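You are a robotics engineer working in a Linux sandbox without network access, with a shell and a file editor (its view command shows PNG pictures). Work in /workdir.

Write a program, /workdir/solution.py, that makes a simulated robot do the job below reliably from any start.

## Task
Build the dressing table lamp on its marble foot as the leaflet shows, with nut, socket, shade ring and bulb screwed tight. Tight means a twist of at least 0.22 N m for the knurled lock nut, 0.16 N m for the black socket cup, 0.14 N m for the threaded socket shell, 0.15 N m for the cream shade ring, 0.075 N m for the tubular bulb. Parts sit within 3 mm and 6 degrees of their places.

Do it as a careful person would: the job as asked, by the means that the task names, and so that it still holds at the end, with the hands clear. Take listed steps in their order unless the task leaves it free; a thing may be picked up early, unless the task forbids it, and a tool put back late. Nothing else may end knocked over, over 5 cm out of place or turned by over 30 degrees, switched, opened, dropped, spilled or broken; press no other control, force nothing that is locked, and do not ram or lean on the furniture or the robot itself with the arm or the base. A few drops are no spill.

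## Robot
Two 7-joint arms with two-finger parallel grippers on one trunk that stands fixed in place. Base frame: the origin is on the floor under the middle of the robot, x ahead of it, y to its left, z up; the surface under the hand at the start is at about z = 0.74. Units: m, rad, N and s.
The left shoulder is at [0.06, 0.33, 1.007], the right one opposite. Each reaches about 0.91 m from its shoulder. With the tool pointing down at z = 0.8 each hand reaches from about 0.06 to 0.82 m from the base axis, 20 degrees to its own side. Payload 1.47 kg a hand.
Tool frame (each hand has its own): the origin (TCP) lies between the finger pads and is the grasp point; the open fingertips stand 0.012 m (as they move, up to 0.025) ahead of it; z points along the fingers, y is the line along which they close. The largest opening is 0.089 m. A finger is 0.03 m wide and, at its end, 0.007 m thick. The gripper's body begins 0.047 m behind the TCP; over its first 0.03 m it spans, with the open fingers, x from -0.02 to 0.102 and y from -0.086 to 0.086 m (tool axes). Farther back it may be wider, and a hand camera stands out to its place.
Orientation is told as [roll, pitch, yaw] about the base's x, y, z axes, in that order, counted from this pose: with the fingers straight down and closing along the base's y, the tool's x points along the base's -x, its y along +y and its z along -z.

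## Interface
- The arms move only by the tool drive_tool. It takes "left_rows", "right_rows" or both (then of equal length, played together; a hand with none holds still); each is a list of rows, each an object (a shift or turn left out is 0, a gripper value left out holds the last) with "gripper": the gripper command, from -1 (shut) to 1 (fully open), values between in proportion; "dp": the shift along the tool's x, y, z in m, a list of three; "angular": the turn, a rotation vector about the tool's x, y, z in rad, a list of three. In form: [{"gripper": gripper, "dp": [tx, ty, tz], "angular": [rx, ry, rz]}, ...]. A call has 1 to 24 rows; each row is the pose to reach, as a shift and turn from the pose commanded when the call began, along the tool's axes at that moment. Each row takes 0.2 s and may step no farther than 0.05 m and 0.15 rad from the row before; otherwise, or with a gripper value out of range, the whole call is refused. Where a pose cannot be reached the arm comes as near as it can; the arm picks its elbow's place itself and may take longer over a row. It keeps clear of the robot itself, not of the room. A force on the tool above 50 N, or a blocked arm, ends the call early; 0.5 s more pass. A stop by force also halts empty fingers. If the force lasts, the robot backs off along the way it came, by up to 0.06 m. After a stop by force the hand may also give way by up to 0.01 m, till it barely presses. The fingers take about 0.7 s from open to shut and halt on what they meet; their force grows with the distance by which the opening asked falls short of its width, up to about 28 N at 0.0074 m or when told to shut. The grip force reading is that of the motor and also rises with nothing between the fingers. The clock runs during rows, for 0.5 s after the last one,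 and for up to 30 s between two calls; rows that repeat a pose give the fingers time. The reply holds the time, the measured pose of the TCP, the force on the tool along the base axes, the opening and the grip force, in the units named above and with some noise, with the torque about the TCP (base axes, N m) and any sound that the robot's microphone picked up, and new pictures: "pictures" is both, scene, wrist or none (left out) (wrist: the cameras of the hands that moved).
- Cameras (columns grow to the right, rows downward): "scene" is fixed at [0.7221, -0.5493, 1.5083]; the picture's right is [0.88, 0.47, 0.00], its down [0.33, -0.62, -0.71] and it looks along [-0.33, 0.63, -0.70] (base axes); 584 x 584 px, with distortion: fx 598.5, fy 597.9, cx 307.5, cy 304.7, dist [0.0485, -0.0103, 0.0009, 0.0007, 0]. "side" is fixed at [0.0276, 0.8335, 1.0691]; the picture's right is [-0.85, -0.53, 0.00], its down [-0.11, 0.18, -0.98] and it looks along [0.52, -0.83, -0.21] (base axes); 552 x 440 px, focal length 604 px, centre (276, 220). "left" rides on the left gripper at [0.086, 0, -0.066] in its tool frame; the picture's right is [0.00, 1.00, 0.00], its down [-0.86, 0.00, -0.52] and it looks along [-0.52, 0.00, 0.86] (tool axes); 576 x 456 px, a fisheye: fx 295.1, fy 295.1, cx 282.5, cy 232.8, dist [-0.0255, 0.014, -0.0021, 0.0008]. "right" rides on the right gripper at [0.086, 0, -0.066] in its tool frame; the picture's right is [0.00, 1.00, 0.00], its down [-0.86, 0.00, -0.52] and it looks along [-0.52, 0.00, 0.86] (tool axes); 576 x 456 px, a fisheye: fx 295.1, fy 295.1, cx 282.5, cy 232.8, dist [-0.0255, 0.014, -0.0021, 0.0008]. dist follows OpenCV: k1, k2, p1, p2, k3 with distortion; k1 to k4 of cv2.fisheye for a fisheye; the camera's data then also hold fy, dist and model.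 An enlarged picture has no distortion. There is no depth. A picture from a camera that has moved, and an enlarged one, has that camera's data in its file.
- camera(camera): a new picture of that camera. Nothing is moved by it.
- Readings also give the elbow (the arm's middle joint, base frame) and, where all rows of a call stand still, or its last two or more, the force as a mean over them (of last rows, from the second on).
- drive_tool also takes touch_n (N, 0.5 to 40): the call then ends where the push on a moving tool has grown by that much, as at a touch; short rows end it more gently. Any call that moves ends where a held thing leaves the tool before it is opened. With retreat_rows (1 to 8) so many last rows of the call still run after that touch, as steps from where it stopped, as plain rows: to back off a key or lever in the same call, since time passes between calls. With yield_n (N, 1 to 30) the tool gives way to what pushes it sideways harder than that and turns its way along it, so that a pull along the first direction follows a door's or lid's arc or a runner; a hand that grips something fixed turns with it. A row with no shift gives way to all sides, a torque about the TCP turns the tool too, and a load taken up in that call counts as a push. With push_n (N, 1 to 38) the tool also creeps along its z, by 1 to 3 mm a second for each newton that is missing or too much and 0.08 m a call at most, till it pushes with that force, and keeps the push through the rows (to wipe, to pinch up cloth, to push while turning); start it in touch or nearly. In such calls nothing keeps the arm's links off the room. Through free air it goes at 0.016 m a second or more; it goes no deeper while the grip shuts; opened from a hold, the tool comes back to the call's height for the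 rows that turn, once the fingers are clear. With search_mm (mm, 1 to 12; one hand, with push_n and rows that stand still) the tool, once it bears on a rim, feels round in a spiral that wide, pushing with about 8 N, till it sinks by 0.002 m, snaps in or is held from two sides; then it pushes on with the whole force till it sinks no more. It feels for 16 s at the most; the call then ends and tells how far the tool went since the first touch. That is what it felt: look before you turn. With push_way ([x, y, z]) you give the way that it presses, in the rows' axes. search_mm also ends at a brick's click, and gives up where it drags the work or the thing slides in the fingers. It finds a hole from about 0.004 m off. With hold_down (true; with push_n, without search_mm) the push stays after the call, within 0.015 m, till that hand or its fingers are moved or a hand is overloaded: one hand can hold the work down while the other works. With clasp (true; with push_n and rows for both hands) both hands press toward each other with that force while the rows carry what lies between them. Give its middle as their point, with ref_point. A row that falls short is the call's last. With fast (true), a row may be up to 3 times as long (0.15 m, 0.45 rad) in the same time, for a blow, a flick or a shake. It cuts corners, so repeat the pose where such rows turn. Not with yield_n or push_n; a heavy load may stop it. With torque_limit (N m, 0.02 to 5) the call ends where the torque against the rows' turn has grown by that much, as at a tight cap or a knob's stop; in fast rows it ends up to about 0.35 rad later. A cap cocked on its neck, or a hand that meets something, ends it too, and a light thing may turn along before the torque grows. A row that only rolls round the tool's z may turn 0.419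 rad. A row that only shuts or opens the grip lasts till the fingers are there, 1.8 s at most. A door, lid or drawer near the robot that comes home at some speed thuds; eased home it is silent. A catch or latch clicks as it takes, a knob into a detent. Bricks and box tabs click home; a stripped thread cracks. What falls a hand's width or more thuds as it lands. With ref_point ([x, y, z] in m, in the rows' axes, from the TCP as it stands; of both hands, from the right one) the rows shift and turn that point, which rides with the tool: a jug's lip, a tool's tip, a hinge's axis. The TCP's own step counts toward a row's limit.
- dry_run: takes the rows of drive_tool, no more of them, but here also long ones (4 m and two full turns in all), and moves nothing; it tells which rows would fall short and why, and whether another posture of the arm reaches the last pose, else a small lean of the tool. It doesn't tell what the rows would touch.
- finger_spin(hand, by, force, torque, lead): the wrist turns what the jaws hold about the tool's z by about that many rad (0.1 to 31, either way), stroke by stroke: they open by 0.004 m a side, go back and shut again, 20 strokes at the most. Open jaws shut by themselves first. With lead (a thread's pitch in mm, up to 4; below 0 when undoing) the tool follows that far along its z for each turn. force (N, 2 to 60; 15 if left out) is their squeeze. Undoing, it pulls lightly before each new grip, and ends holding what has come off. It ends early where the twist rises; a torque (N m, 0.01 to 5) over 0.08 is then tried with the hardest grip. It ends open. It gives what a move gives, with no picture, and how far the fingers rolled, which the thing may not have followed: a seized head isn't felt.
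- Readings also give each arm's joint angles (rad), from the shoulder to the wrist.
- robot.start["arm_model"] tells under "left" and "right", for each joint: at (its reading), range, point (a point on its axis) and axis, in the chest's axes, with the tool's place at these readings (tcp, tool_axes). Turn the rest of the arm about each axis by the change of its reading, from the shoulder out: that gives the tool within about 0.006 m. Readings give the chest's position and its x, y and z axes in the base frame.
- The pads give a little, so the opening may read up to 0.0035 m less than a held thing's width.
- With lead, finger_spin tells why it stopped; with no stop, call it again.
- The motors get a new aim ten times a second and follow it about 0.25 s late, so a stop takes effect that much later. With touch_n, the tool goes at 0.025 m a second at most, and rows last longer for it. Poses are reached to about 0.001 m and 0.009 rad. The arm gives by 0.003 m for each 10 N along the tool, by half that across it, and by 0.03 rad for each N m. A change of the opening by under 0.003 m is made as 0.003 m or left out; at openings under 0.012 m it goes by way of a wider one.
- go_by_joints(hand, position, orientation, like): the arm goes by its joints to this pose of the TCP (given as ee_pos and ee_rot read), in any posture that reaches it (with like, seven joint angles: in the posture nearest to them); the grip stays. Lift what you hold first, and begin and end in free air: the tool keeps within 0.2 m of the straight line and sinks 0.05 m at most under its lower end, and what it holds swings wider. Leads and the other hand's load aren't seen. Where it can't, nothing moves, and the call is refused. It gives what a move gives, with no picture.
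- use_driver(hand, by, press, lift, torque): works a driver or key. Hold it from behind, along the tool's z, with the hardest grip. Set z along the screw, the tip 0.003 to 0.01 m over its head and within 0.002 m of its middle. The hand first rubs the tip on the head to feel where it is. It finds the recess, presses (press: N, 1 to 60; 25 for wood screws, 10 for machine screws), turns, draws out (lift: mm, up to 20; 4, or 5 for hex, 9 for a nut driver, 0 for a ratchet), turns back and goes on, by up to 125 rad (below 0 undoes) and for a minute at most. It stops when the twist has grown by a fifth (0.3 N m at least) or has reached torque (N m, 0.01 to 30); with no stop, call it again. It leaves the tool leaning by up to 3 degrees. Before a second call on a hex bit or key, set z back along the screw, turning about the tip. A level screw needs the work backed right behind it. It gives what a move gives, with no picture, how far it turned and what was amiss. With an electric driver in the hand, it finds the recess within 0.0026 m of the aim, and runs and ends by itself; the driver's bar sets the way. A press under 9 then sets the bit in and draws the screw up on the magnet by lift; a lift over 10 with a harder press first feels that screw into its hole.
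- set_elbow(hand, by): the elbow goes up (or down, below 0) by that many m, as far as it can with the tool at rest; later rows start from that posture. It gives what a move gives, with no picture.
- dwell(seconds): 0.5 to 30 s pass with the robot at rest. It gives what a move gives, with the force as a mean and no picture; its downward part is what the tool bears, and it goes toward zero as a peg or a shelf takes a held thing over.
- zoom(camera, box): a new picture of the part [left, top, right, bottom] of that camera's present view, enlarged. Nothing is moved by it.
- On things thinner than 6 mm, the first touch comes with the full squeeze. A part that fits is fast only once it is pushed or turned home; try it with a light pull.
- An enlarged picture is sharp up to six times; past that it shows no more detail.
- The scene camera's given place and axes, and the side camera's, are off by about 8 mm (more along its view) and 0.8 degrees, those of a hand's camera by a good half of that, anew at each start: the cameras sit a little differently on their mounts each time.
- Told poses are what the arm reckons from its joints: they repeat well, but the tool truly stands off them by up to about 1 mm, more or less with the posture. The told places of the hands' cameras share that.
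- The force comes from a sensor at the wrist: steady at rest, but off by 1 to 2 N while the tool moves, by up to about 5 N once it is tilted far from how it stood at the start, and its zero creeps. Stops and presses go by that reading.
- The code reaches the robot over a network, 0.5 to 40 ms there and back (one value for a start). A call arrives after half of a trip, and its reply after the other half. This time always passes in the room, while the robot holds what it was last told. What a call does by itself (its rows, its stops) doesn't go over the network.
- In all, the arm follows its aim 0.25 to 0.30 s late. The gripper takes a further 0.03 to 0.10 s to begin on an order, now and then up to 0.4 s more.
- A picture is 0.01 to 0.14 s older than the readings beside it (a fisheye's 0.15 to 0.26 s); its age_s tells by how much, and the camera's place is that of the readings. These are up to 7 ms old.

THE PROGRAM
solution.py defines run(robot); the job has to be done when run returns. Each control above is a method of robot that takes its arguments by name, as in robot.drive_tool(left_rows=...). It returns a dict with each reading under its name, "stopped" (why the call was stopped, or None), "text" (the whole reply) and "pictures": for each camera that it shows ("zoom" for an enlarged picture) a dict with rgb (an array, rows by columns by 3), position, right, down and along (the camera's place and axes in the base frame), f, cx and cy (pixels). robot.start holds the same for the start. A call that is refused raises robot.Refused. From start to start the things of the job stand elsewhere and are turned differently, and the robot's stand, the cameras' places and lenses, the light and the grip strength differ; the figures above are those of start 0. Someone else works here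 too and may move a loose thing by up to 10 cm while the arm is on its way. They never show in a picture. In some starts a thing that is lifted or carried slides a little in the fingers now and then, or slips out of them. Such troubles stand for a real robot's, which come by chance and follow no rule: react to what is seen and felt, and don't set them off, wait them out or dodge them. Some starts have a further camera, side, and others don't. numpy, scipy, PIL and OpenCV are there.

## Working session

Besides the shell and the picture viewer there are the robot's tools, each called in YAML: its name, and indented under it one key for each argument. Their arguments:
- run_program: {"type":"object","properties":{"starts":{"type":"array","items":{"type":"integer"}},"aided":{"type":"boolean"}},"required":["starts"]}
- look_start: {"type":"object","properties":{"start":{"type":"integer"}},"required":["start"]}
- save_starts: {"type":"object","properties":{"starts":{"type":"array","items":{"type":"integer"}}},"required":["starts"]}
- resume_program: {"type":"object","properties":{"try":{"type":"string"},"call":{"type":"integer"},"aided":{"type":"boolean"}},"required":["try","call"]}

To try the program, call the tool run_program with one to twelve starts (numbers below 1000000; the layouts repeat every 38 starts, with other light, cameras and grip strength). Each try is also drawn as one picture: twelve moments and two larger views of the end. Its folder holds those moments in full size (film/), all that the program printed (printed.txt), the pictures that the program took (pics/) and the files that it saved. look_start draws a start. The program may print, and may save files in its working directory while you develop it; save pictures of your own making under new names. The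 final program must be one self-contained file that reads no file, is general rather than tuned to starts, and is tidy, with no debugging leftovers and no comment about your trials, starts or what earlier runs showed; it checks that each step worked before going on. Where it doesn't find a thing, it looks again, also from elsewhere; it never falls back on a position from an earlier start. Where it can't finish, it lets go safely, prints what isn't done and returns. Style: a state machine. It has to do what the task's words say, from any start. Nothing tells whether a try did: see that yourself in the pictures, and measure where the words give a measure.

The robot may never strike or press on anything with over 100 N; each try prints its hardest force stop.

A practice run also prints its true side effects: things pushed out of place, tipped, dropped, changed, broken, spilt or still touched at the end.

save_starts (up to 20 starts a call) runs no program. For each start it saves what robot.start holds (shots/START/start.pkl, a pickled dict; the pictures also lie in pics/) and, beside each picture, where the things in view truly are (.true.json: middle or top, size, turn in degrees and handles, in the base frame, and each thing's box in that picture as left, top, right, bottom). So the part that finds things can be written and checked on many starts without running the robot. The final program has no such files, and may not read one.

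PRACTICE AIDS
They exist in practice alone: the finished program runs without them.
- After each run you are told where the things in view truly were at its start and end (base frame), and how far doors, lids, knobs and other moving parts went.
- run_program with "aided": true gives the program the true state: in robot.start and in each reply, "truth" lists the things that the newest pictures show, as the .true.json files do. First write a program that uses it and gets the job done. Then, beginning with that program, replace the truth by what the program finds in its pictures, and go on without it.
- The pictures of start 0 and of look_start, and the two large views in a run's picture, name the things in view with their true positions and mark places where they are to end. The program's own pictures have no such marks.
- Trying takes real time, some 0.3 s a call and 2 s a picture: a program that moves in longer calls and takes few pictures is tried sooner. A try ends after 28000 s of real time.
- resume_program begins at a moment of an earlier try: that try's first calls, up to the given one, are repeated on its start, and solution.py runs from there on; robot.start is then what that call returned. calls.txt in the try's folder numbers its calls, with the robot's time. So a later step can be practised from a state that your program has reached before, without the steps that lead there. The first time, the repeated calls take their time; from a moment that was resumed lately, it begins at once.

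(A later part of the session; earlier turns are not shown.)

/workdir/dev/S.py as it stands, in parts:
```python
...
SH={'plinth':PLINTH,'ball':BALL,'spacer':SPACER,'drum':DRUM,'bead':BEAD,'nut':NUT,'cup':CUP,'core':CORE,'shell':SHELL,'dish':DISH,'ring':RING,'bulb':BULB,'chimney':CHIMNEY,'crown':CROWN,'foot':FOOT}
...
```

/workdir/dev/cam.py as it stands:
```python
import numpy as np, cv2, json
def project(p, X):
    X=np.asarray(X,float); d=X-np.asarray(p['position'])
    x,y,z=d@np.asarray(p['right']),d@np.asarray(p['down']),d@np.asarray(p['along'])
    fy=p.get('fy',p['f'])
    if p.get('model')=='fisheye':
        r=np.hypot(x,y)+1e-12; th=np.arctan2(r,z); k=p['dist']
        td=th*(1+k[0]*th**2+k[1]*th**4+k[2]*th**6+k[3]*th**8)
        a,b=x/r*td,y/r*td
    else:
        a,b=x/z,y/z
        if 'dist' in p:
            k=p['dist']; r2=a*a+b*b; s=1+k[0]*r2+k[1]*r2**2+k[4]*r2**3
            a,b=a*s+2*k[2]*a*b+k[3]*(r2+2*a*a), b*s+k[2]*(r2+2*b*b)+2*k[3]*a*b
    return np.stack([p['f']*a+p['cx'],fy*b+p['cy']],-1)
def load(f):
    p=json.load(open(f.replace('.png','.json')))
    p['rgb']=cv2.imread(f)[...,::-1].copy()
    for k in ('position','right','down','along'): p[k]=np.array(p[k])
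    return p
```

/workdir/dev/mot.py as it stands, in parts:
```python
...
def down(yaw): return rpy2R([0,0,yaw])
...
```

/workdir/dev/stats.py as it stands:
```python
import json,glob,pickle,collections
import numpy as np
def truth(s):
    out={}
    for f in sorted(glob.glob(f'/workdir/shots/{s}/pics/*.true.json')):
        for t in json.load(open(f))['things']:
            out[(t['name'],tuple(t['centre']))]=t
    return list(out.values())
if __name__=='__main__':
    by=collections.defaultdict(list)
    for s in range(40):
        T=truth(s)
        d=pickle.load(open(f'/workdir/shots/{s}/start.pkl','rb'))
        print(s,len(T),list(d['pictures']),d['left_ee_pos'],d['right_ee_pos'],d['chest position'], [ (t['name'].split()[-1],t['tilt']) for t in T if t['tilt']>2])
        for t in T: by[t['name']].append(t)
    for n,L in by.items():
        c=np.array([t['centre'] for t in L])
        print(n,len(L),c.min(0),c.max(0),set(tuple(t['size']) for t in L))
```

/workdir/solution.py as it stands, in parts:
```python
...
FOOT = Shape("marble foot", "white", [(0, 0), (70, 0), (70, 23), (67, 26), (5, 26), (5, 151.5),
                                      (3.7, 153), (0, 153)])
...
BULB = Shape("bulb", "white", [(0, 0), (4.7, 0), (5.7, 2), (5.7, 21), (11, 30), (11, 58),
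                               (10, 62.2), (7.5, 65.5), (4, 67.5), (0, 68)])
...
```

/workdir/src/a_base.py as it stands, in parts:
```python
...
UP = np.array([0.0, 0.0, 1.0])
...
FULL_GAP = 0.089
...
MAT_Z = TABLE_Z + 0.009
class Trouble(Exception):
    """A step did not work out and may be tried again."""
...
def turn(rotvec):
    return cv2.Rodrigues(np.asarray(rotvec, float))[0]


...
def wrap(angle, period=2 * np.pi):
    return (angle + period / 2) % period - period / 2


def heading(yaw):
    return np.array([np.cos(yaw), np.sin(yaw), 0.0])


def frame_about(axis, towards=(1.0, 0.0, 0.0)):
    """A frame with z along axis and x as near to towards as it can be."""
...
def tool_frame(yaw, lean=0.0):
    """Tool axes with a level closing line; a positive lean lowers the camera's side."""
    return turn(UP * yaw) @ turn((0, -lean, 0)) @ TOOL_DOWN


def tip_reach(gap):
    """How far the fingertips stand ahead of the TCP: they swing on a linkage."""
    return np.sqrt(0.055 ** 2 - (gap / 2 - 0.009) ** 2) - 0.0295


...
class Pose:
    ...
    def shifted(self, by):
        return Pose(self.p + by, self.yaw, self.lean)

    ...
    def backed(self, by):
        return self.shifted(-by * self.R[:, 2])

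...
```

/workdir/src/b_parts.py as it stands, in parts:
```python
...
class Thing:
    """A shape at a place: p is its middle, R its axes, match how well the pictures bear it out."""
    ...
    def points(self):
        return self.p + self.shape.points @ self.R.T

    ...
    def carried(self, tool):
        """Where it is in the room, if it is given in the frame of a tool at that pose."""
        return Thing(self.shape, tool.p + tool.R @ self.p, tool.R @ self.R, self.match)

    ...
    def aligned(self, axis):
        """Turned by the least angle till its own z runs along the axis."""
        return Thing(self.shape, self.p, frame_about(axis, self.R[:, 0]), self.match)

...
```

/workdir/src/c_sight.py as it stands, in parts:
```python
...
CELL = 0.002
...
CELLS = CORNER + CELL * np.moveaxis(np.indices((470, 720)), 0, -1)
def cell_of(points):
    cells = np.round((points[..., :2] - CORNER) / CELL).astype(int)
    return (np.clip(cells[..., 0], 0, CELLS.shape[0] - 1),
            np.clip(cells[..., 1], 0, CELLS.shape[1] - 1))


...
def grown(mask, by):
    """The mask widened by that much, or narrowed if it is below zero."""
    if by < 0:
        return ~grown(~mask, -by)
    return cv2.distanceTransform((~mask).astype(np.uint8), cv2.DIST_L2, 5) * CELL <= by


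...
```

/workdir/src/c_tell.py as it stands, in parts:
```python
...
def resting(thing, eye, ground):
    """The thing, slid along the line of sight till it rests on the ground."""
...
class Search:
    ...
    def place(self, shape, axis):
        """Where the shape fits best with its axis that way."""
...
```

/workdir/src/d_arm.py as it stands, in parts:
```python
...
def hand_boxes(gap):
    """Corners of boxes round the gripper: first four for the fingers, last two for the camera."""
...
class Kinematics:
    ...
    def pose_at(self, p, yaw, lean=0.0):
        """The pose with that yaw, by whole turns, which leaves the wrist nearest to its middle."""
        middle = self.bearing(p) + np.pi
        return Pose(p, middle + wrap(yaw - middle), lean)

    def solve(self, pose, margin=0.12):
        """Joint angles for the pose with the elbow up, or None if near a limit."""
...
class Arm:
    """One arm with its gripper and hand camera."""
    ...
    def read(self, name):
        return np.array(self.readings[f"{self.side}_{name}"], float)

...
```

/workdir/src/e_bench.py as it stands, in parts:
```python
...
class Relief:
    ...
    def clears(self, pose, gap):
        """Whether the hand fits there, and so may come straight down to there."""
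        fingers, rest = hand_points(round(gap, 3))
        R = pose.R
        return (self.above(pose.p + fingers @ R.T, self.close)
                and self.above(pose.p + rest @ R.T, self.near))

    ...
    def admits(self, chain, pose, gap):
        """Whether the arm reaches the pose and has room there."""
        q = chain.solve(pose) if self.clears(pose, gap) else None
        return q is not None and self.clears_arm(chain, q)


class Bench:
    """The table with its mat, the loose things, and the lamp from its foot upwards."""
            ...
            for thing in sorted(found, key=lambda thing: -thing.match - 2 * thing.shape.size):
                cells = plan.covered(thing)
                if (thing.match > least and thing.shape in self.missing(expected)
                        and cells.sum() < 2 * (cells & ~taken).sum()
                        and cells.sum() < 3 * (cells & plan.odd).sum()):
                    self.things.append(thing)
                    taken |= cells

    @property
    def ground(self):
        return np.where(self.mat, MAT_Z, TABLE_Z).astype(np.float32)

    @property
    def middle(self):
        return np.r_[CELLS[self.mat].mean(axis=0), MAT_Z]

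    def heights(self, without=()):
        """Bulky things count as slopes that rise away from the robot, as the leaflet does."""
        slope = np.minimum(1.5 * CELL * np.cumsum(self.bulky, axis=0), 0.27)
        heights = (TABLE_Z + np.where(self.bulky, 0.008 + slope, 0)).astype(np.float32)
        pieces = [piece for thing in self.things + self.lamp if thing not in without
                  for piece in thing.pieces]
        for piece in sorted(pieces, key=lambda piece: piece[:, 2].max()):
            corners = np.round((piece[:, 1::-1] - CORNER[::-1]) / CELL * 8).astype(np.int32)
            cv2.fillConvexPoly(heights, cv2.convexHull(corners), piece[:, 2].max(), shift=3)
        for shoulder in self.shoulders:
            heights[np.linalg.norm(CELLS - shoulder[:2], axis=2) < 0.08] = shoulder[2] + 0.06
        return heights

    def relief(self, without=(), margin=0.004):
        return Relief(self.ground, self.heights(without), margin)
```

View /workdir/dev/m1.png

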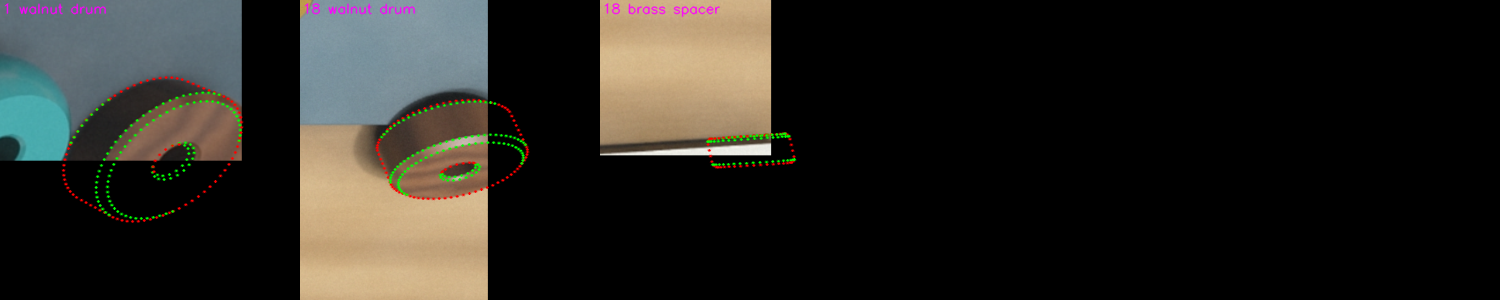

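```bash
cd /workdir && cat > src/f_plans.py <<'EOF'


# ---------------------------------------------------------------- planning

MOUNT_LEANS = (0.0, 0.3, -0.3, 0.55, -0.55)
SET_DOWN_LEANS = (0.0, 0.25, -0.25, 0.5, -0.5, 0.38, -0.75, -1.0, -1.1, -1.2)
CLEARANCES = ((0.007, 0.016), (0.004, 0.012), (0.002, 0.008))
HOVER = 0.04


def around(yaw, step=np.pi / 12):
    """Yaws all round, the nearest first."""
    return yaw + np.array(sorted(np.arange(-np.pi, np.pi, step), key=abs))


def viewpoints(arm, target, distance, yaws, leans, relief, hidden_by=None):
    """Poses from which the hand looks at the target, the most wanted first."""
    for lean, yaw in product(leans, yaws):
        pose = arm.chain.pose_at(target, yaw, lean).backed(distance)
        sight = np.linspace(target, pose.p + pose.R @ arm.mount_p, 50)[8:]
        if hidden_by is not None and not hidden_by.above(sight, hidden_by.close):
            continue
        if relief.admits(arm.chain, pose, FULL_GAP):
            yield pose


def upright_lean(load):
    """The tool's lean at which a thing, given in the tool's frame, stands upright."""
    return np.arctan2(-load.R[0, 2], -load.R[2, 2])


def carrying(arm, load, middle, yaw, lean):
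    """The tool's pose that has the middle of its load at that place."""
    pose = arm.chain.pose_at(middle, yaw, lean)
    return pose.shifted(-pose.R @ load.p)


def inside_hand(points, gap):
    boxes = hand_boxes(gap)[:-3]
    return bool(np.all((points[:, None] > boxes[:, 0]) & (points[:, None] < boxes[:, 1]), axis=2).any())


def fingertips(gap):
    return np.array(list(product((-0.015, 0.015), (-gap / 2 - 0.007, gap / 2 + 0.007), [tip_reach(gap)])))


def firmness(load):
    """How far within the pads the band of a held thing lies, on average."""
    band = load.p + np.linspace(*load.shape.band, 9)[:, None] * load.R[:, 2]
    inside = np.minimum(0.015 - np.abs(band[:, 0]), tip_reach(load.shape.width) - band[:, 2])
    return np.clip(inside, 0, 0.008).mean() - 0.03 * abs(band[4, 0])


@lru_cache(maxsize=None)
def holds(shape, upright):
    """Ways to hold a shape that stands upright at that lean of the tool, the firmest first."""
    R = tool_frame(0, upright).T
    loads = [Thing(shape, [x, 0, tip_reach(shape.width) - depth] - shape.band.mean() * R[:, 2], R)
             for x in np.linspace(-0.009, 0.009, 9) for depth in np.arange(0.002, 0.016, 0.001)]
    return [load for load in sorted(loads, key=firmness, reverse=True)
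            if firmness(load) > 0.002 and not inside_hand(load.points, shape.width + 0.002)]


def suits(step, load, slack=0.0):
    """Whether a hand that holds the part like this keeps off the lamp, the rod included."""
    axis, shape = load.R[:, 2], load.shape
    underside = load.p - axis * shape.height / 2
    tips = np.min((fingertips(shape.width) - underside) @ axis)
    rod = underside + np.linspace(0, max(FOOT.height - step.seat, 0) + 0.002 - slack, 40)[:, None] * axis
    flank = rod + (0.007 - slack) * np.cross(axis, (0, 1, 0)) * np.sign(-axis[0])
    return tips > step.tips - 0.0004 - slack and not inside_hand(np.vstack([rod, flank]), shape.width)


@dataclass
class Grasp:
    """How an arm takes a thing, and where it sets it down if it cannot go straight to the lamp."""
    arm: Arm
    pose: Pose
    load: Thing
    opening: float
    set_down: Pose = None


class Planner:
    """Finds ways to bring one thing to its place on the lamp, with a given clearance."""

    def __init__(self, bench, arms, step, thing, clearance):
        self.bench, self.arms, self.step = bench, arms, step
        margin, extra = clearance
        self.opening = step.shape.width + extra
        self.relief = bench.relief([thing], margin)
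        self.round_lamp = bench.relief([thing, *bench.lamp], margin)

    def nearest_arms(self, p):
        return sorted(self.arms, key=lambda arm: np.linalg.norm(p - arm.chain.shoulder))

    def seat_poses(self, arm, load, yaws):
        """Poses in which the arm has its load on the lamp, and can come there from above."""
        seat = np.r_[self.bench.lamp[0].p[:2], self.step.rest]
        rise = self.bench.lamp_top + HOVER - self.step.rest + self.step.shape.height / 2
        for yaw in yaws:
            pose = carrying(arm, load, seat, yaw, upright_lean(load))
            if (self.round_lamp.admits(arm.chain, pose, self.opening)
                    and arm.chain.solve(pose.shifted(UP * rise)) is not None):
                yield pose

    def takes(self, arm, thing, yaw, lean, loads):
        """The firmest of these holds that there is room for, as a pose and a load."""
        if not loads or not -1.25 < lean < 0.6:
            return None
        R = tool_frame(yaw, lean)
        places = thing.p - np.array([load.p for load in loads]) @ R.T
        tips = places[:, None] + fingertips(thing.shape.width) @ R.T
        free = np.all(tips[..., 2] > self.relief.close[cell_of(tips)] + 0.0005, axis=1)
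        for i in np.flatnonzero(free)[:12]:
            pose = arm.chain.pose_at(thing.p, yaw, lean).shifted(places[i] - thing.p)
            if self.relief.clears(pose, self.opening):
                reached = self.relief.admits(arm.chain, pose, self.opening)
                return (pose, loads[i]) if reached and arm.chain.solve(above(pose, thing)) is not None else None
        return None

    @staticmethod
    def slants(arm, thing):
        """Yaws with the closing line across the thing, and by how much it slants at each."""
        if thing.is_flat:
            turns = (0.0,) if thing.tilt < 1 else (np.pi, -np.pi)
            return list(product(around(arm.pose.yaw), turns))
        yaw = np.arctan2(thing.axis[1], thing.axis[0])
        slants = [thing.tilt] + [thing.tilt - np.pi] * (thing.shape.symmetric and thing.tilt > 1.2)
        both = [(yaw + back * np.pi, slant * (-1) ** back) for slant in slants for back in (0, 1)]
        return sorted(both, key=lambda pair: abs(wrap(pair[0] - arm.pose.yaw)))

    def to_lamp(self, thing):
        """A grasp that takes it straight to the lamp: if it stands, or would not stand set down."""
        if not (thing.is_flat and thing.tilt < 1 or thing.shape is BULB):
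            return None
        for upright, arm in product(MOUNT_LEANS, self.nearest_arms(thing.p)):
            loads = [load for load in holds(thing.shape, upright) if suits(self.step, load)]
            for yaw, slant in self.slants(arm, thing):
                taken = self.takes(arm, thing, yaw, upright - slant, loads)
                if taken and any(self.seat_poses(arm, taken[1], around(taken[0].yaw, np.pi / 6))):
                    return Grasp(arm, *taken, self.opening)
                if taken:
                    break
        return None

    def set_down_pose(self, arm, load, lean, yaw):
        """Where to put the load down at that lean, so that it can be taken on from there."""
        for spot in self.bench.free_spots(self.relief, load.shape):
            for turned in around(yaw, np.pi / 6):
                pose = carrying(arm, load, spot, turned, lean)
                pose = pose.shifted(UP * (MAT_Z - load.carried(pose).points[:, 2].min()))
                placed = load.carried(pose)
                if (self.relief.admits(arm.chain, pose, self.opening)
                        and arm.chain.solve(above(pose, placed)) is not None):
                    if self.to_lamp(placed) if placed.tilt < 0.1 else self.turns_up(placed):
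                        return pose
                    break
        return None

    def turning_grasps(self, thing):
        """Grasps from which it can be stood upright, or laid down if it is on its head."""
        found = []
        for rank, arm in enumerate(self.nearest_arms(thing.p)):
            for lean, (yaw, slant) in product(SET_DOWN_LEANS, self.slants(arm, thing)):
                left_over = np.sign(slant) * np.pi / 2 * (abs(slant) > 1.8)
                up = tool_frame(0, lean)[2]
                loads = [load for load in holds(thing.shape, round(lean + left_over, 2))
                         if (fingertips(thing.shape.width) @ up).min() > (load.points @ up).min() + 0.0009]
                taken = self.takes(arm, thing, yaw, lean + left_over - slant, loads)
                if taken:
                    cost = 0.001 * (rank + abs(lean) + 0.3 * abs(wrap(yaw - arm.pose.yaw)))
                    found.append((cost - firmness(taken[1]), arm, *taken, lean))
        return [option[1:] for option in sorted(found, key=lambda option: option[0])]

    def turns_up(self, thing):
        return bool(self.turning_grasps(thing))

    def to_mat(self, thing):
        """A grasp that takes it to a free spot on the mat."""
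        for arm, pose, load, lean in self.turning_grasps(thing)[:8]:
            set_down = self.set_down_pose(arm, load, lean, pose.yaw)
            if set_down:
                return Grasp(arm, pose, load, self.opening, set_down)
        return None


def above(pose, thing):
    """The pose, raised till the fingertips are well over the thing."""
    tips = pose.p + fingertips(thing.shape.width) @ pose.R.T
    return pose.shifted(UP * max(0.03, thing.points[:, 2].max() + 0.018 - tips[:, 2].min()))


def plan_grasp(bench, arms, step, thing):
    planners = [Planner(bench, arms, step, thing, clearance) for clearance in CLEARANCES]
    for way, level in ((Planner.to_lamp, 0), (Planner.to_lamp, 1), (Planner.to_mat, 0),
                       (Planner.to_mat, 1), (Planner.to_lamp, 2), (Planner.to_mat, 2)):
        grasp = way(planners[level], thing)
        if grasp:
            return grasp
    raise Trouble(f"no way to take the {thing.shape.name}")
EOF
python3 - <<'EOF'
p='/workdir/src/e_bench.py'; s=open(p).read()
s=s.replace('''    def heights(self, without=()):''','''    @property
    def lamp_top(self):
        return max(thing.points[:, 2].max() for thing in self.lamp)

    def free_spots(self, relief, shape):
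        """Places on the mat with room for the shape, the roomiest first."""
        room = cv2.distanceTransform((relief.close < MAT_Z + 0.001).astype(np.uint8), cv2.DIST_L2, 5)
        room = room * CELL * grown(self.mat, -shape.size - 0.012)
        for _ in range(10):
            cell = np.unravel_index(room.argmax(), room.shape)
            if room[cell] > shape.size + 0.01:
                yield np.r_[CELLS[cell], MAT_Z]
            room[np.linalg.norm(CELLS - CELLS[cell], axis=2) < 0.07] = 0

    def heights(self, without=()):''')
open(p,'w').write(s)
EOF
cat > dev/fake.py <<'EOF'
from S import *
class FakeRobot:
    class Refused(Exception): pass
    def __init__(s,st): s.start=pickle.load(open('/workdir/shots/%d/start.pkl'%st,'rb'))
def world(s):
    r=FakeRobot(s); rd=dict(r.start); arms=[Arm(r,sd,rd) for sd in('left','right')]
    for A in arms:
        h=A.home; rd[A.side+'_ee_pos']=h.p; rd[A.side+'_ee_rot']=[0,0,h.yaw]; rd[A.side+'_joint angles']=A.chain.solve(h)
    T=truth(s); B=Bench([A.chain.shoulder for A in arms]); leaf=[t for t in T if 'leaflet' in t['name']][0]
    ft=[t for t in T if t['name'].endswith('foot')]
    return r,arms,T,B,leaf,ft
EOF
python3 -c "
import sys; sys.path.insert(0,'dev')
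from stats import truth
for s in (0,1,3,9): print([ (t['name'],t['centre'],t['yaw']) for t in truth(s) if 'lamp' in t['name'] or 'foot' in t['name']])
import json
print(json.load(open('shots/9/pics/000_scene.true.json')).keys())
"; grep -h "^# cal" runs/014_start*/log.txt | cut -c1-200
```

```text
[('lamp leaflet', [0.779, 0.145, 0.873], -92.0)]
[('marble lamp foot', [0.543, -0.135, 0.825], -90.0)]
[('marble lamp foot', [0.493, -0.085, 0.825], -90.0)]
[('marble lamp foot', [0.493, 0.015, 0.825], -90.0)]
dict_keys(['time_s', 'things'])
# cal [ 0.5438 -0.1341 -0.0042 -0.0017  0.0105] [ 0.5435 -0.1348  0.8255] 0.5764 [-0.0022 -0.0011  0.0103  0.0017 -0.0076 -0.0008]
# cal [ 5.421e-01 -1.349e-01 -4.400e-03  2.400e-03  2.000e-04] [ 0.5421 -0.1349  0.8255] 0.7821 [-0.0047  0.0022  0.0002 -0.0008  0.0009  0.0022]
# cal [ 3.934e-01 -8.380e-02 -5.200e-03 -2.000e-04 -4.700e-03] [ 0.3937 -0.0841  0.8255] 0.5274 [-0.0036 -0.0004 -0.0042  0.0015 -0.0069 -0.0011]
# cal [ 0.3942 -0.0862  0.0048 -0.0024  0.0043] [ 0.394  -0.086   0.8255] 0.6282 [ 0.0025 -0.0037  0.0039 -0.0061  0.0088  0.0026]
# cal [ 4.940e-01 -1.354e-01  4.000e-04 -4.200e-03  1.000e-04] [ 0.4937 -0.1357  0.8255] 0.665 [ 0.0015 -0.0025  0.0002  0.0043 -0.006   0.0075]
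# cal [ 0.4933 -0.1341 -0.0053 -0.0033  0.0089] [ 0.4932 -0.134   0.8255] 0.6997 [-0.0033 -0.0039  0.0088 -0.0015 -0.0081  0.0023]
# cal [ 3.934e-01 -8.420e-02 -2.600e-03  2.200e-03 -3.000e-04] [ 0.3933 -0.0844  0.8255] 0.7294 [-0.0004  0.0012 -0.0004 -0.0041 -0.0078 -0.0008]
# cal [ 0.3929 -0.0861  0.0037  0.0013 -0.0054] [ 0.3928 -0.0861  0.8255] 0.6633 [ 0.0021  0.0002 -0.0056 -0.0037  0.0056  0.0016]
```

```bash
cd /workdir && cat >> dev/fake.py <<'EOF'
def scene(s):
    r,arms,T,B,leaf,ft=world(s)
    if not ft:
        c=np.array([t['centre'] for t in T if 'lamp' not in t['name'] and abs(t['foot_top_z'][0]-.749)<1e-4])
        f=np.array([0.443,0.065]) if s==0 else (c.min(0)+c.max(0))[:2]/2
    else: f=np.array(ft[0]['centre'][:2])
    B.mat=np.all(np.abs(CELLS-f)<[0.149,0.309],axis=2); B.table[:]=True
    d=(CELLS-leaf['centre'][:2])@turn(UP*np.radians(leaf['yaw']))[:2,:2]
    B.bulky=np.all(np.abs(d)<[0.21,0.097],axis=2)
    B.lamp=[Thing(FOOT,np.r_[f,MAT_Z+FOOT.height/2])]
    for t in T:
        if 'lamp' in t['name']: continue
        p=np.array(t['centre']); o=p[:2]-f; k=np.argmax(np.abs(o)-[.15,.31]); out=np.zeros(3); out[k]=np.sign(o[k])
        if t['tilt'] in(90,96): out=heading(np.radians(t['yaw']))
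        ax=np.cos(np.radians(t['tilt']))*UP+np.sin(np.radians(t['tilt']))*out
        th=Thing(SH[t['name'].split()[-1]],p,frame_about(ax))
        if th.is_flat: th=th.aligned(UP*np.sign(ax[2]))
        B.things.append(resting(th,p+UP,B.ground))
    return arms,B
EOF
cat > dev/t14.py <<'EOF'
from fake import *
for s in map(int,sys.argv[1:]):
    arms,B=scene(s); out=[]; t0=time.time()
    for st in LEAFLET:
        c=[t for t in B.things if t.shape is st.shape]
        if not c: out.append(st.shape.name.split()[-1]+'?'); continue
        th=c[0]; txt=st.shape.name.split()[-1]
        for k in range(4):
            t1=time.time()
            try: g=plan_grasp(B,arms,st,th)
            except Trouble as e: txt+=' FAIL tilt%d %s'%(np.degrees(th.tilt),th.p); break
            dt=time.time()-t1
            if g.set_down or g.pose.lean not in(0,.55) or g.opening<st.shape.width+.0159 or dt>2: txt+=' [%s t%d l%.2f f%.1f o%d%s %.1fs]'%(g.arm.side[0],np.degrees(th.tilt),g.pose.lean,1000*firmness(g.load),1000*(g.opening-st.shape.width),'>%.2f'%g.set_down.lean if g.set_down else '',dt)
            if not g.set_down: break
            B.things.remove(th); th=g.load.carried(g.set_down); B.things.append(th)
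        B.things.remove(th); B.lamp.append(Thing(st.shape,np.r_[B.lamp[0].p[:2],MAT_Z+st.seat+st.shape.height/2]))
        if ' ' in txt: out.append(txt)
    print(s,'%.0fs'%(time.time()-t0),'; '.join(out),flush=True)
EOF
python3 - <<'EOF'
import sys; sys.path.insert(0,'/workdir/dev')
from S import *
for st in LEAFLET:
    for L in (0,.3,-.3,.55,-.55):
        h=[l for l in holds(st.shape,L) if suits(st,l)]
        if h:
            l=h[0]; ax=l.R[:,2]; u=l.p-ax*st.shape.height/2
            print('%s L%.2f n%d f%.1f tips%.1f |'%(st.shape.name.split()[-1],L,len(h),1000*firmness(l),1000*np.min((fingertips(st.shape.width)-u)@ax)),end=' ')
    print()
EOF
export OMP_NUM_THREADS=1; timeout 500 python3 dev/t14.py 0 1 2 5 6 9
```

```text
ball L0.55 n24 f7.4 tips5.7 | ball L-0.55 n5 f5.0 tips5.9 | 

drum L0.00 n36 f4.5 tips4.0 | drum L0.30 n5 f3.3 tips3.7 | drum L-0.30 n5 f3.3 tips3.7 | drum L0.55 n1 f2.6 tips4.2 | drum L-0.55 n1 f2.6 tips4.2 | 
spacer L0.00 n27 f4.0 tips1.0 | spacer L0.30 n2 f2.1 tips0.7 | spacer L-0.30 n2 f2.1 tips0.7 | 
bead L0.00 n55 f7.4 tips3.0 | bead L0.30 n17 f5.8 tips2.8 | bead L-0.30 n17 f5.8 tips2.8 | bead L0.55 n7 f5.5 tips2.7 | bead L-0.55 n7 f5.5 tips2.7 | 
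nut L0.00 n27 f4.0 tips1.0 | nut L0.30 n2 f2.3 tips0.7 | nut L-0.30 n2 f2.3 tips0.7 | 
cup L0.00 n36 f4.7 tips8.0 | cup L0.30 n5 f3.1 tips7.7 | cup L-0.30 n5 f3.1 tips7.7 | cup L0.55 n1 f2.1 tips8.2 | cup L-0.55 n1 f2.1 tips8.2 | 
core L0.00 n99 f6.3 tips15.0 | core L0.30 n59 f5.7 tips15.0 | core L-0.30 n59 f5.7 tips15.0 | core L0.55 n36 f5.5 tips15.0 | core L-0.55 n36 f5.5 tips15.0 | 
shell L0.00 n99 f6.3 tips12.0 | shell L0.30 n59 f5.7 tips12.0 | shell L-0.30 n59 f5.7 tips12.0 | shell L0.55 n36 f5.5 tips12.0 | shell L-0.55 n36 f5.5 tips12.0 | 
dish L0.00 n27 f4.0 tips1.0 | dish L0.30 n2 f2.3 tips0.7 | dish L-0.30 n2 f2.3 tips0.7 | 

bulb L0.00 n90 f6.0 tips34.5 | bulb L0.30 n54 f5.3 tips33.8 | bulb L-0.30 n54 f5.3 tips33.8 | bulb L0.55 n33 f5.1 tips34.4 | bulb L-0.55 n33 f5.1 tips34.4 | 
chimney L0.00 n99 f6.1 tips50.0 | chimney L0.30 n58 f5.3 tips50.0 | chimney L-0.30 n58 f5.3 tips50.0 | chimney L0.55 n36 f5.3 tips50.0 | chimney L-0.55 n36 f5.3 tips50.0 | 
crown L0.00 n36 f4.7 tips14.5 | crown L0.30 n5 f3.1 tips14.2 | crown L-0.30 n5 f3.1 tips14.2 | crown L0.55 n1 f2.2 tips14.7 | crown L-0.55 n1 f2.2 tips14.7 | Traceback (most recent call last):
  File "/workdir/dev/t14.py", line 10, in <module>
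    try: g=plan_grasp(B,arms,st,th)
           ~~~~~~~~~~^^^^^^^^^^^^^^
  File "/workdir/src/f_plans.py", line 198, in plan_grasp
    grasp = way(planners[level], thing)
  File "/workdir/src/f_plans.py", line 181, in to_mat
    for arm, pose, load, lean in self.turning_grasps(thing)[:8]:
                                 ~~~~~~~~~~~~~~~~~~~^^^^^^^
  File "/workdir/src/f_plans.py", line 165, in turning_grasps
    for lean, (yaw, slant) in product(SET_DOWN_LEANS, self.slants(arm, thing)):
                                                      ~~~~~~~~~~~^^^^^^^^^^^^
  File "/workdir/src/f_plans.py", line 129, in slants
    slants = [thing.tilt] + [thing.tilt - np.pi] * (thing.shape.symmetric and thing.tilt > 1.2)
                            ~~~~~~~~~~~~~~~~~~~~~^~~~~~~~~~~~~~~~~~~~~~~~~~~~~~~~~~~~~~~~~~~~~~
TypeError: can't multiply sequence by non-int of type 'numpy.bool'
```

```bash
cd /workdir && python3 - <<'EOF'
p='src/f_plans.py'; s=open(p).read()
a=s.index('def inside_hand'); b=s.index('@dataclass\nclass Grasp')
s=s[:a]+'''def fingertips(gap):
    side = gap / 2 + 0.007
    return np.array(list(product((-0.015, 0.015), (-side, side), [tip_reach(gap)])))


def firmness(load):
    """How far within the pads the best stretch of a held thing's band lies."""
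    low, high = load.shape.band
    band = load.p + np.arange(low, high + 1e-4, 0.001)[:, None] * load.R[:, 2]
    inside = np.minimum(0.015 - np.abs(band[:, 0]), tip_reach(load.shape.width) - band[:, 2])
    inside = np.sort(np.clip(inside, 0, 0.008))
    return inside[-10:].mean() + 0.1 * inside.mean() - 0.02 * abs(band[:, 0].mean())


@lru_cache(maxsize=None)
def holds(shape, upright):
    """Ways to hold a shape that stands upright at that lean of the tool, the firmest first."""
    R, boxes = tool_frame(0, upright).T, hand_boxes(shape.width + 0.002)[:-3]

    def has_room(load):
        points = load.points[:, None]
        return not np.all((points > boxes[:, 0]) & (points < boxes[:, 1]), axis=2).any()

    middle = UP * tip_reach(shape.width) - shape.band.mean() * R[:, 2]
    loads = [Thing(shape, middle + (x, 0, -depth), R)
             for x in np.linspace(-0.012, 0.012, 13) for depth in np.arange(-0.002, 0.014, 0.0005)]
    return [load for load in sorted(loads, key=firmness, reverse=True)
            if firmness(load) > 0.001 and has_room(load)]


def suits(step, load, slack=0.0):
    """Whether a hand that holds the part like this keeps off the lamp and its rod."""
    axis, shape = load.R[:, 2], load.shape
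    underside = load.p - axis * shape.height / 2
    tips = np.min((fingertips(shape.width) - underside) @ axis)
    rod = underside + np.linspace(0, max(FOOT.height - step.seat, 0), 60)[:, None] * axis
    in_palm = (rod[:, 2] < -0.042 - slack) & (rod[:, 0] > -0.03 + slack)
    return tips > step.tips - 0.0004 - slack and not in_palm.any()


@lru_cache(maxsize=None)
def holds_for(step, upright):
    return [load for load in holds(step.shape, upright) if suits(step, load)]


'''+s[b:]
s=s.replace('''            loads = [load for load in holds(thing.shape, upright) if suits(self.step, load)]
            for yaw, slant in self.slants(arm, thing):
                taken = self.takes(arm, thing, yaw, upright - slant, loads)
''','''            for yaw, slant in self.slants(arm, thing):
                taken = self.takes(arm, thing, yaw, upright - slant, holds_for(self.step, upright))
''')
s=s.replace('''        slants = [thing.tilt] + [thing.tilt - np.pi] * (thing.shape.symmetric and thing.tilt > 1.2)
''','''        slants = [thing.tilt, thing.tilt - np.pi] if thing.shape.symmetric else [thing.tilt]
''')
s=s.replace('''        both = [(yaw + back * np.pi, slant * (-1) ** back) for slant in slants for back in (0, 1)]
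''','''        both = [(yaw + back * np.pi, slant * (-1) ** back) for slant in slants for back in (0, 1)
                if abs(slant) < 1.8 or not thing.shape.symmetric]
''')
a=s.index('    def turning_grasps'); b=s.index('    def turns_up')
s=s[:a]+'''    def turning_grasps(self, thing):
        """Grasps from which it can be stood upright, or laid down if it is on its head."""
        found = []
        for rank, arm in enumerate(self.nearest_arms(thing.p)):
            for lean, (yaw, slant) in product(SET_DOWN_LEANS, self.slants(arm, thing)):
                left_over = np.sign(slant) * np.pi / 2 * (abs(slant) > 1.8)
                taken = self.takes(arm, thing, yaw, lean + left_over - slant,
                                   holds_to_set_down(thing.shape, lean, left_over))
                if taken:
                    cost = 0.001 * (rank + abs(lean) + 0.3 * abs(wrap(yaw - arm.pose.yaw)))
                    found.append((cost - firmness(taken[1]), arm, *taken, lean))
        return [option[1:] for option in sorted(found, key=lambda option: option[0])]

'''+s[b:]
s=s.replace('''@dataclass
class Grasp''','''@lru_cache(maxsize=None)
def holds_to_set_down(shape, lean, slant):
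    """The holds in which the shape, at that slant, meets the ground before the fingers do."""
    up = tool_frame(0, lean)[2]
    return [load for load in holds(shape, lean + slant)
            if (fingertips(shape.width) @ up).min() > (load.points @ up).min() + 0.0009]


@dataclass
class Grasp''')
s=s.replace("for i in np.flatnonzero(free)[:12]:","for i in np.flatnonzero(free)[:60:5]:")
open(p,'w').write(s)
EOF
python3 - <<'EOF'
import sys; sys.path.insert(0,'/workdir/dev')
from S import *
for st in LEAFLET:
    for L in (0,.3,-.3,.55,-.55):
        h=holds_for(st,L)
        if h:
            l=h[0]; ax=l.R[:,2]; u=l.p-ax*st.shape.height/2
            print('%s L%.2f n%d f%.1f x%.1f tips%.1f |'%(st.shape.name.split()[-1],L,len(h),1000*firmness(l),1000*(l.p+ax*l.shape.band.mean())[0],1000*np.min((fingertips(st.shape.width)-u)@ax)),end=' ')
    print()
EOF
export OMP_NUM_THREADS=1; timeout 500 python3 dev/t14.py 0 1 2 5 6 9
```

```text
plinth L0.55 n1 f1.1 x10.0 tips1.0 | 
ball L0.30 n10 f2.8 x-12.0 tips5.7 | ball L0.55 n67 f7.8 x4.0 tips5.9 | 
spacer L0.55 n11 f2.7 x12.0 tips0.9 | spacer L-0.55 n11 f2.7 x-12.0 tips0.9 | 
drum L0.00 n195 f7.0 x0.0 tips4.0 | drum L0.30 n86 f5.4 x10.0 tips3.7 | drum L-0.30 n86 f5.4 x-10.0 tips3.7 | drum L0.55 n43 f5.2 x10.0 tips3.8 | drum L-0.55 n43 f5.2 x-10.0 tips3.8 | 
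spacer L0.00 n115 f4.4 x0.0 tips1.0 | spacer L0.30 n27 f3.1 x10.0 tips0.7 | spacer L-0.30 n27 f3.1 x-10.0 tips0.7 | spacer L0.55 n11 f2.7 x12.0 tips0.9 | spacer L-0.55 n11 f2.7 x-12.0 tips0.9 | 
bead L0.00 n195 f8.1 x0.0 tips3.0 | bead L0.30 n90 f6.8 x8.0 tips2.7 | bead L-0.30 n90 f6.8 x-8.0 tips2.7 | bead L0.55 n51 f5.9 x8.0 tips2.7 | bead L-0.55 n51 f5.9 x-8.0 tips2.7 | 
nut L0.00 n133 f4.8 x0.0 tips1.0 | nut L0.30 n37 f3.5 x10.0 tips0.7 | nut L-0.30 n37 f3.5 x-10.0 tips0.7 | nut L0.55 n15 f3.0 x12.0 tips0.9 | nut L-0.55 n15 f3.0 x-12.0 tips0.9 | 
cup L0.00 n159 f5.7 x0.0 tips8.0 | cup L0.30 n55 f4.1 x10.0 tips7.7 | cup L-0.30 n55 f4.1 x-10.0 tips7.7 | cup L0.55 n25 f3.6 x10.0 tips7.8 | cup L-0.55 n25 f3.6 x-10.0 tips7.8 | 
core L0.00 n377 f8.7 x0.0 tips15.0 | core L0.30 n270 f8.5 x0.0 tips14.9 | core L-0.30 n270 f8.5 x0.0 tips14.9 | core L0.55 n194 f8.5 x6.0 tips14.6 | core L-0.55 n194 f8.5 x-6.0 tips14.6 | 
shell L0.00 n377 f8.7 x0.0 tips12.0 | shell L0.30 n270 f8.5 x0.0 tips11.9 | shell L-0.30 n270 f8.5 x0.0 tips11.9 | shell L0.55 n194 f8.5 x6.0 tips11.6 | shell L-0.55 n194 f8.5 x-6.0 tips11.6 | 
dish L0.00 n133 f4.8 x0.0 tips1.0 | dish L0.30 n37 f3.5 x10.0 tips0.7 | dish L-0.30 n37 f3.5 x-10.0 tips0.7 | dish L0.55 n15 f3.0 x12.0 tips0.9 | dish L-0.55 n15 f3.0 x-12.0 tips0.9 | 
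ring L0.00 n52 f4.6 x0.0 tips10.0 | ring L0.30 n3 f3.0 x12.0 tips10.0 | ring L-0.30 n3 f3.0 x-12.0 tips10.0 | ring L0.55 n1 f2.4 x12.0 tips9.6 | ring L-0.55 n1 f2.4 x-12.0 tips9.6 | 
bulb L0.00 n364 f8.6 x0.0 tips34.0 | bulb L0.30 n257 f8.5 x0.0 tips33.9 | bulb L-0.30 n257 f8.5 x0.0 tips33.9 | bulb L0.55 n181 f8.4 x4.0 tips33.8 | bulb L-0.55 n181 f8.4 x-4.0 tips33.8 | 
chimney L0.00 n377 f8.6 x0.0 tips50.0 | chimney L0.30 n270 f8.5 x0.0 tips49.9 | chimney L-0.30 n270 f8.5 x0.0 tips49.9 | chimney L0.55 n194 f8.4 x6.0 tips49.6 | chimney L-0.55 n194 f8.4 x-6.0 tips49.6 | 
crown L0.00 n172 f6.0 x0.0 tips14.5 | crown L0.30 n65 f4.5 x10.0 tips14.2 | crown L-0.30 n65 f4.5 x-10.0 tips14.2 | crown L0.55 n28 f4.0 x10.0 tips14.3 | crown L-0.55 n28 f4.0 x-10.0 tips14.3 | 
0 5s ball [l t0 l0.30 f2.8 o16 0.2s]; spacer [r t36 l-0.13 f2.6 o16>0.50 0.7s]; core [r t90 l0.37 f6.7 o16>-1.20 0.7s]; dish [r t14 l-0.24 f4.8 o16>0.00 1.0s]; crown [l t0 l0.30 f4.5 o16 0.3s]Traceback (most recent call last):
  File "/workdir/dev/t14.py", line 3, in <module>
    arms,B=scene(s); out=[]; t0=time.time()
           ~~~~~^^^
  File "/workdir/dev/fake.py", line 13, in scene
    r,arms,T,B,leaf,ft=world(s)
                       ~~~~~^^^
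  File "/workdir/dev/fake.py", line 9, in world
    T=truth(s); B=Bench([A.chain.shoulder for A in arms]); leaf=[t for t in T if 'leaflet' in t['name']][0]
                                                                ~~~~~~~~~~~~~~~~~~~~~~~~~~~~~~~~~~~~~~~~^^^
IndexError: list index out of range
```

```bash
cd /workdir && python3 - <<'EOF'
p='src/f_plans.py'; s=open(p).read()
s=s.replace("np.linspace(-0.012, 0.012, 13)","np.linspace(-0.01, 0.01, 11)")
s=s.replace('''def holds_for(step, upright):
    return [load for load in holds(step.shape, upright) if suits(step, load)]
''','''def holds_to_mount(step):
    """For each lean, the holds that suit the step and are not much weaker than they need be."""
    found = {lean: [load for load in holds(step.shape, lean) if suits(step, load)]
             for lean in MOUNT_LEANS}
    least = 0.45 * max(firmness(loads[0]) for loads in found.values() if loads)
    return {lean: [load for load in loads if firmness(load) > least] for lean, loads in found.items()}
''')
s=s.replace('''        for upright, arm in product(MOUNT_LEANS, self.nearest_arms(thing.p)):
            for yaw, slant in self.slants(arm, thing):
                taken = self.takes(arm, thing, yaw, upright - slant, holds_for(self.step, upright))
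''','''        for (upright, loads), arm in product(holds_to_mount(self.step).items(),
                                             self.nearest_arms(thing.p)):
            for yaw, slant in self.slants(arm, thing):
                taken = self.takes(arm, thing, yaw, upright - slant, loads)
''')
open(p,'w').write(s)
p='dev/fake.py'; s=open(p).read()
s=s.replace("leaf=[t for t in T if 'leaflet' in t['name']][0]","leaf=([t for t in T if 'leaflet' in t['name']]+[None])[0]")
s=s.replace("    d=(CELLS-leaf","    if leaf is None: leaf=dict(centre=[max(f[0]+.325,max(t['centre'][0] for t in T)+.13),f[1]+.08],yaw=-90)\n    d=(CELLS-leaf")
open(p,'w').write(s)
EOF
export OMP_NUM_THREADS=1 OPENBLAS_NUM_THREADS=1; (timeout 500 python3 dev/t14.py $(seq 0 18) > /tmp/a.txt 2>&1 &  timeout 500 python3 dev/t14.py $(seq 19 37) > /tmp/b.txt 2>&1; wait); cat /tmp/a.txt /tmp/b.txt
```

```text
0 9s spacer [r t36 l-0.38 f2.4 o16>0.25 0.9s]; core [r t90 l0.37 f6.7 o16>-1.20 1.0s]; dish [r t14 l-0.24 f4.8 o16>0.00 1.5s]; crown [l t0 l0.30 f4.5 o16 0.5s]
1 7s spacer [l t25 l-0.06 f1.9 o16>-0.50 0.2s]; cup [r t180 l-1.07 f5.6 o16>0.50 3.2s] [l t90 l0.37 f8.0 o16>-1.20 0.2s]; dish [r t18 l-0.31 f4.8 o16>0.00 0.3s]; ring [r t21 l0.12 f8.3 o16>-0.25 0.7s]; chimney [r t90 l-1.07 f8.7 o16>0.50 0.8s]; crown [l t0 l0.30 f4.5 o16 0.4s]
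2 4s cup [r t180 l-1.07 f5.6 o16>0.50 0.9s] [r t90 l0.37 f8.0 o16>-1.20 0.2s]; crown [l t18 l0.08 f7.9 o12>-0.25 1.1s]
3 3s 
4 2s dish [r t11 l-0.21 f4.8 o16>0.00 0.2s]; crown [r t0 l0.30 f4.5 o16 0.2s]
5 4s plinth [r t24 l-0.04 f1.6 o16>0.38 0.6s]; ball [l t17 l0.05 f8.8 o16>-0.25 0.8s]; drum [l t25 l-0.45 f8.2 o16>0.00 0.7s]; spacer [l t27 l-0.01 f1.9 o16>-0.50 0.2s]; ring FAIL tilt18 [ 0.555  -0.222   0.7551]; chimney [r t90 l-1.07 f8.5 o8>0.50 0.2s]
6 4s cup [r t180 l-1.07 f5.6 o16>0.50 0.9s] [r t90 l0.37 f8.0 o16>-1.20 0.2s]; shell FAIL tilt96 [ 0.518 -0.435  0.755]; dish [r t0 l0.30 f3.5 o16 0.3s]
7 3s ball [l t17 l-0.20 f8.8 o16>-0.50 0.2s]; spacer [r t50 l-0.39 f1.9 o16>0.50 0.1s]; dish [r t18 l-0.33 f4.8 o16>0.00 0.2s]; crown [l t15 l-0.22 f8.8 o16>-0.50 0.2s]
8 3s spacer [l t38 l-0.66 f4.3 o16>0.00 0.2s]; bead [l t22 l-0.40 f8.8 o16>0.00 0.8s]; crown [l t0 l0.30 f4.5 o16 0.2s]
9 2s crown [l t0 l0.30 f4.5 o16 0.2s]
10 3s spacer [l t36 l-0.38 f2.4 o16>0.25 0.2s]; cup [l t180 l-1.07 f5.6 o16>0.50 0.7s] [r t90 l0.37 f8.0 o16>-1.20 0.2s]; crown [l t0 l0.30 f4.5 o16 0.2s]
11 2s ball [l t21 l0.12 f8.7 o16>-0.25 0.2s]; crown [r t27 l-0.01 f8.8 o16>-0.50 0.2s]
12 3s spacer [r t36 l-0.63 f4.3 o16>0.00 0.2s]; dish [r t14 l0.24 f4.8 o16>0.00 0.3s]; ring [r t21 l-0.62 f8.3 o16>-0.25 0.3s]; crown [l t26 l-0.03 f8.8 o16>-0.50 0.2s]
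13 3s drum [l t18 l-0.06 f7.5 o16>0.25 0.5s]
14 3s cup [r t180 l0.37 f5.2 o16>-1.20 0.6s] [l t90 l0.37 f8.0 o16>-1.20 0.2s]; core [l t90 l0.37 f6.7 o16>-1.20 0.2s]; bulb [r t0 l0.30 f8.5 o16 0.4s]
15 2s bead [l t22 l-0.10 f7.5 o16>-0.50 0.2s]; ring [r t19 l0.35 f8.6 o16>0.00 0.3s]
16 3s spacer FAIL tilt50 [0.647  0.133  0.7523]; cup [r t180 l0.37 f5.2 o16>-1.20 0.3s] [l t90 l0.37 f8.0 o16>-1.20 0.2s]; ring [r t15 l-0.47 f7.7 o16>-0.75 0.3s]; crown [l t15 l0.03 f8.8 o16>-0.25 0.2s]
17 3s spacer [l t45 l-0.79 f4.3 o16>0.00 0.2s]; dish [r t10 l-0.17 f4.8 o16>0.00 0.2s]; crown [l t21 l-0.12 f8.8 o16>-0.50 0.2s]
18 3s drum [l t22 l-0.40 f8.3 o16>0.00 0.2s]; core FAIL tilt90 [ 0.59   -0.155   0.7505]; dish [r t0 l0.30 f3.5 o16 0.4s]
19 7s drum [r t21 l-0.38 f8.3 o16>0.00 1.0s]; crown [l t22 l-0.10 f8.8 o16>-0.50 1.0s]
20 6s plinth [r t19 l-0.35 f3.4 o16>0.00 1.0s]; ball [r t24 l-0.42 f8.8 o16>0.00 1.3s]; nut [l t19 l-0.35 f4.8 o15>0.00 0.5s]; chimney [r t90 l-1.07 f8.7 o16>0.50 0.8s]; crown [l t29 l0.01 f8.8 o16>-0.50 0.3s]
21 2s crown [r t21 l-0.37 f8.8 o16>0.00 0.2s]
22 6s drum [l t15 l0.03 f7.5 o16>-0.25 0.2s]; spacer [r t50 l-0.89 f4.3 o16>0.00 0.7s]; nut [r t38 l-0.28 f2.8 o15>0.38 0.2s]; cup [r t180 l0.57 f1.4 o16>-1.00 2.0s] [l t90 l0.37 f8.0 o16>-1.20 0.2s]; ring [r t24 l-0.04 f8.1 o16>0.38 1.0s]; chimney [r t90 l0.57 f8.6 o16>-1.00 0.2s]; crown [l t0 l0.30 f4.5 o16 0.3s]
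23 3s ball [l t18 l0.06 f8.8 o16>-0.25 0.4s]; spacer [r t48 l-0.84 f4.3 o16>0.00 0.2s]; chimney FAIL tilt90 [0.667 0.088 0.764]; crown [l t0 l0.30 f4.5 o16 0.3s]
24 3s core [r t90 l0.37 f6.7 o16>-1.20 0.6s]; ring [r t18 l0.31 f8.6 o16>0.00 0.3s]; chimney FAIL tilt90 [ 0.716 -0.135  0.764]
25 2s ball [l t25 l-0.06 f8.8 o16>-0.50 0.3s]; crown [l t0 l0.30 f4.5 o16 0.3s]
26 2s drum [l t25 l-0.05 f6.8 o16>-0.50 0.2s]; ring FAIL tilt21 [ 0.552  -0.146   0.7559]
27 4s plinth [r t21 l-0.13 f1.2 o16>-0.50 0.2s]; spacer [l t35 l-0.11 f1.9 o16>0.50 0.2s]; bead [l t29 l-0.23 f7.4 o16>-0.75 1.0s]; ring [r t18 l-0.33 f8.6 o16>0.00 0.3s]
28 2s chimney FAIL tilt90 [ 0.653 -0.173  0.764]; crown [l t22 l0.15 f8.8 o16>-0.25 0.3s]
29 2s 
30 3s drum [l t25 l-0.06 f6.8 o16>-0.50 0.2s]; dish [r t14 l-0.24 f4.8 o16>0.00 0.6s]; crown [r t0 l0.30 f4.5 o16 0.2s]
31 3s shell [r t18 l-0.81 f8.6 o16>-0.50 0.9s]; ring [r t19 l-0.35 f8.6 o16>0.00 0.2s]; crown [l t15 l0.03 f8.8 o16>-0.25 0.2s]
32 2s ring [r t14 l-0.26 f8.6 o16>0.00 0.2s]; crown [r t25 l-0.45 f8.8 o16>0.00 0.2s]
33 3s spacer [l t32 l-0.08 f1.5 o16>0.50 0.2s]; chimney [r t90 l-1.07 f8.7 o16>0.50 0.4s]; crown [l t19 l0.10 f8.8 o16>-0.25 0.4s]
34 3s spacer FAIL tilt47 [0.547  0.186  0.7519]; ring [r t21 l-0.37 f8.6 o16>0.00 0.4s]
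35 2s bead [l t29 l-0.27 f8.0 o16>0.25 0.2s]; crown [l t19 l-0.35 f8.8 o16>0.00 0.2s]
36 3s spacer [l t36 l-0.25 f2.3 o16>0.38 0.2s]; nut [r t37 l-0.27 f2.8 o15>0.38 0.2s]; shell [r t17 l-0.30 f8.7 o16>0.00 0.3s]
37 2s chimney FAIL tilt90 [ 0.71  -0.165  0.764]; crown [r t0 l0.30 f4.5 o16 0.2s]
```

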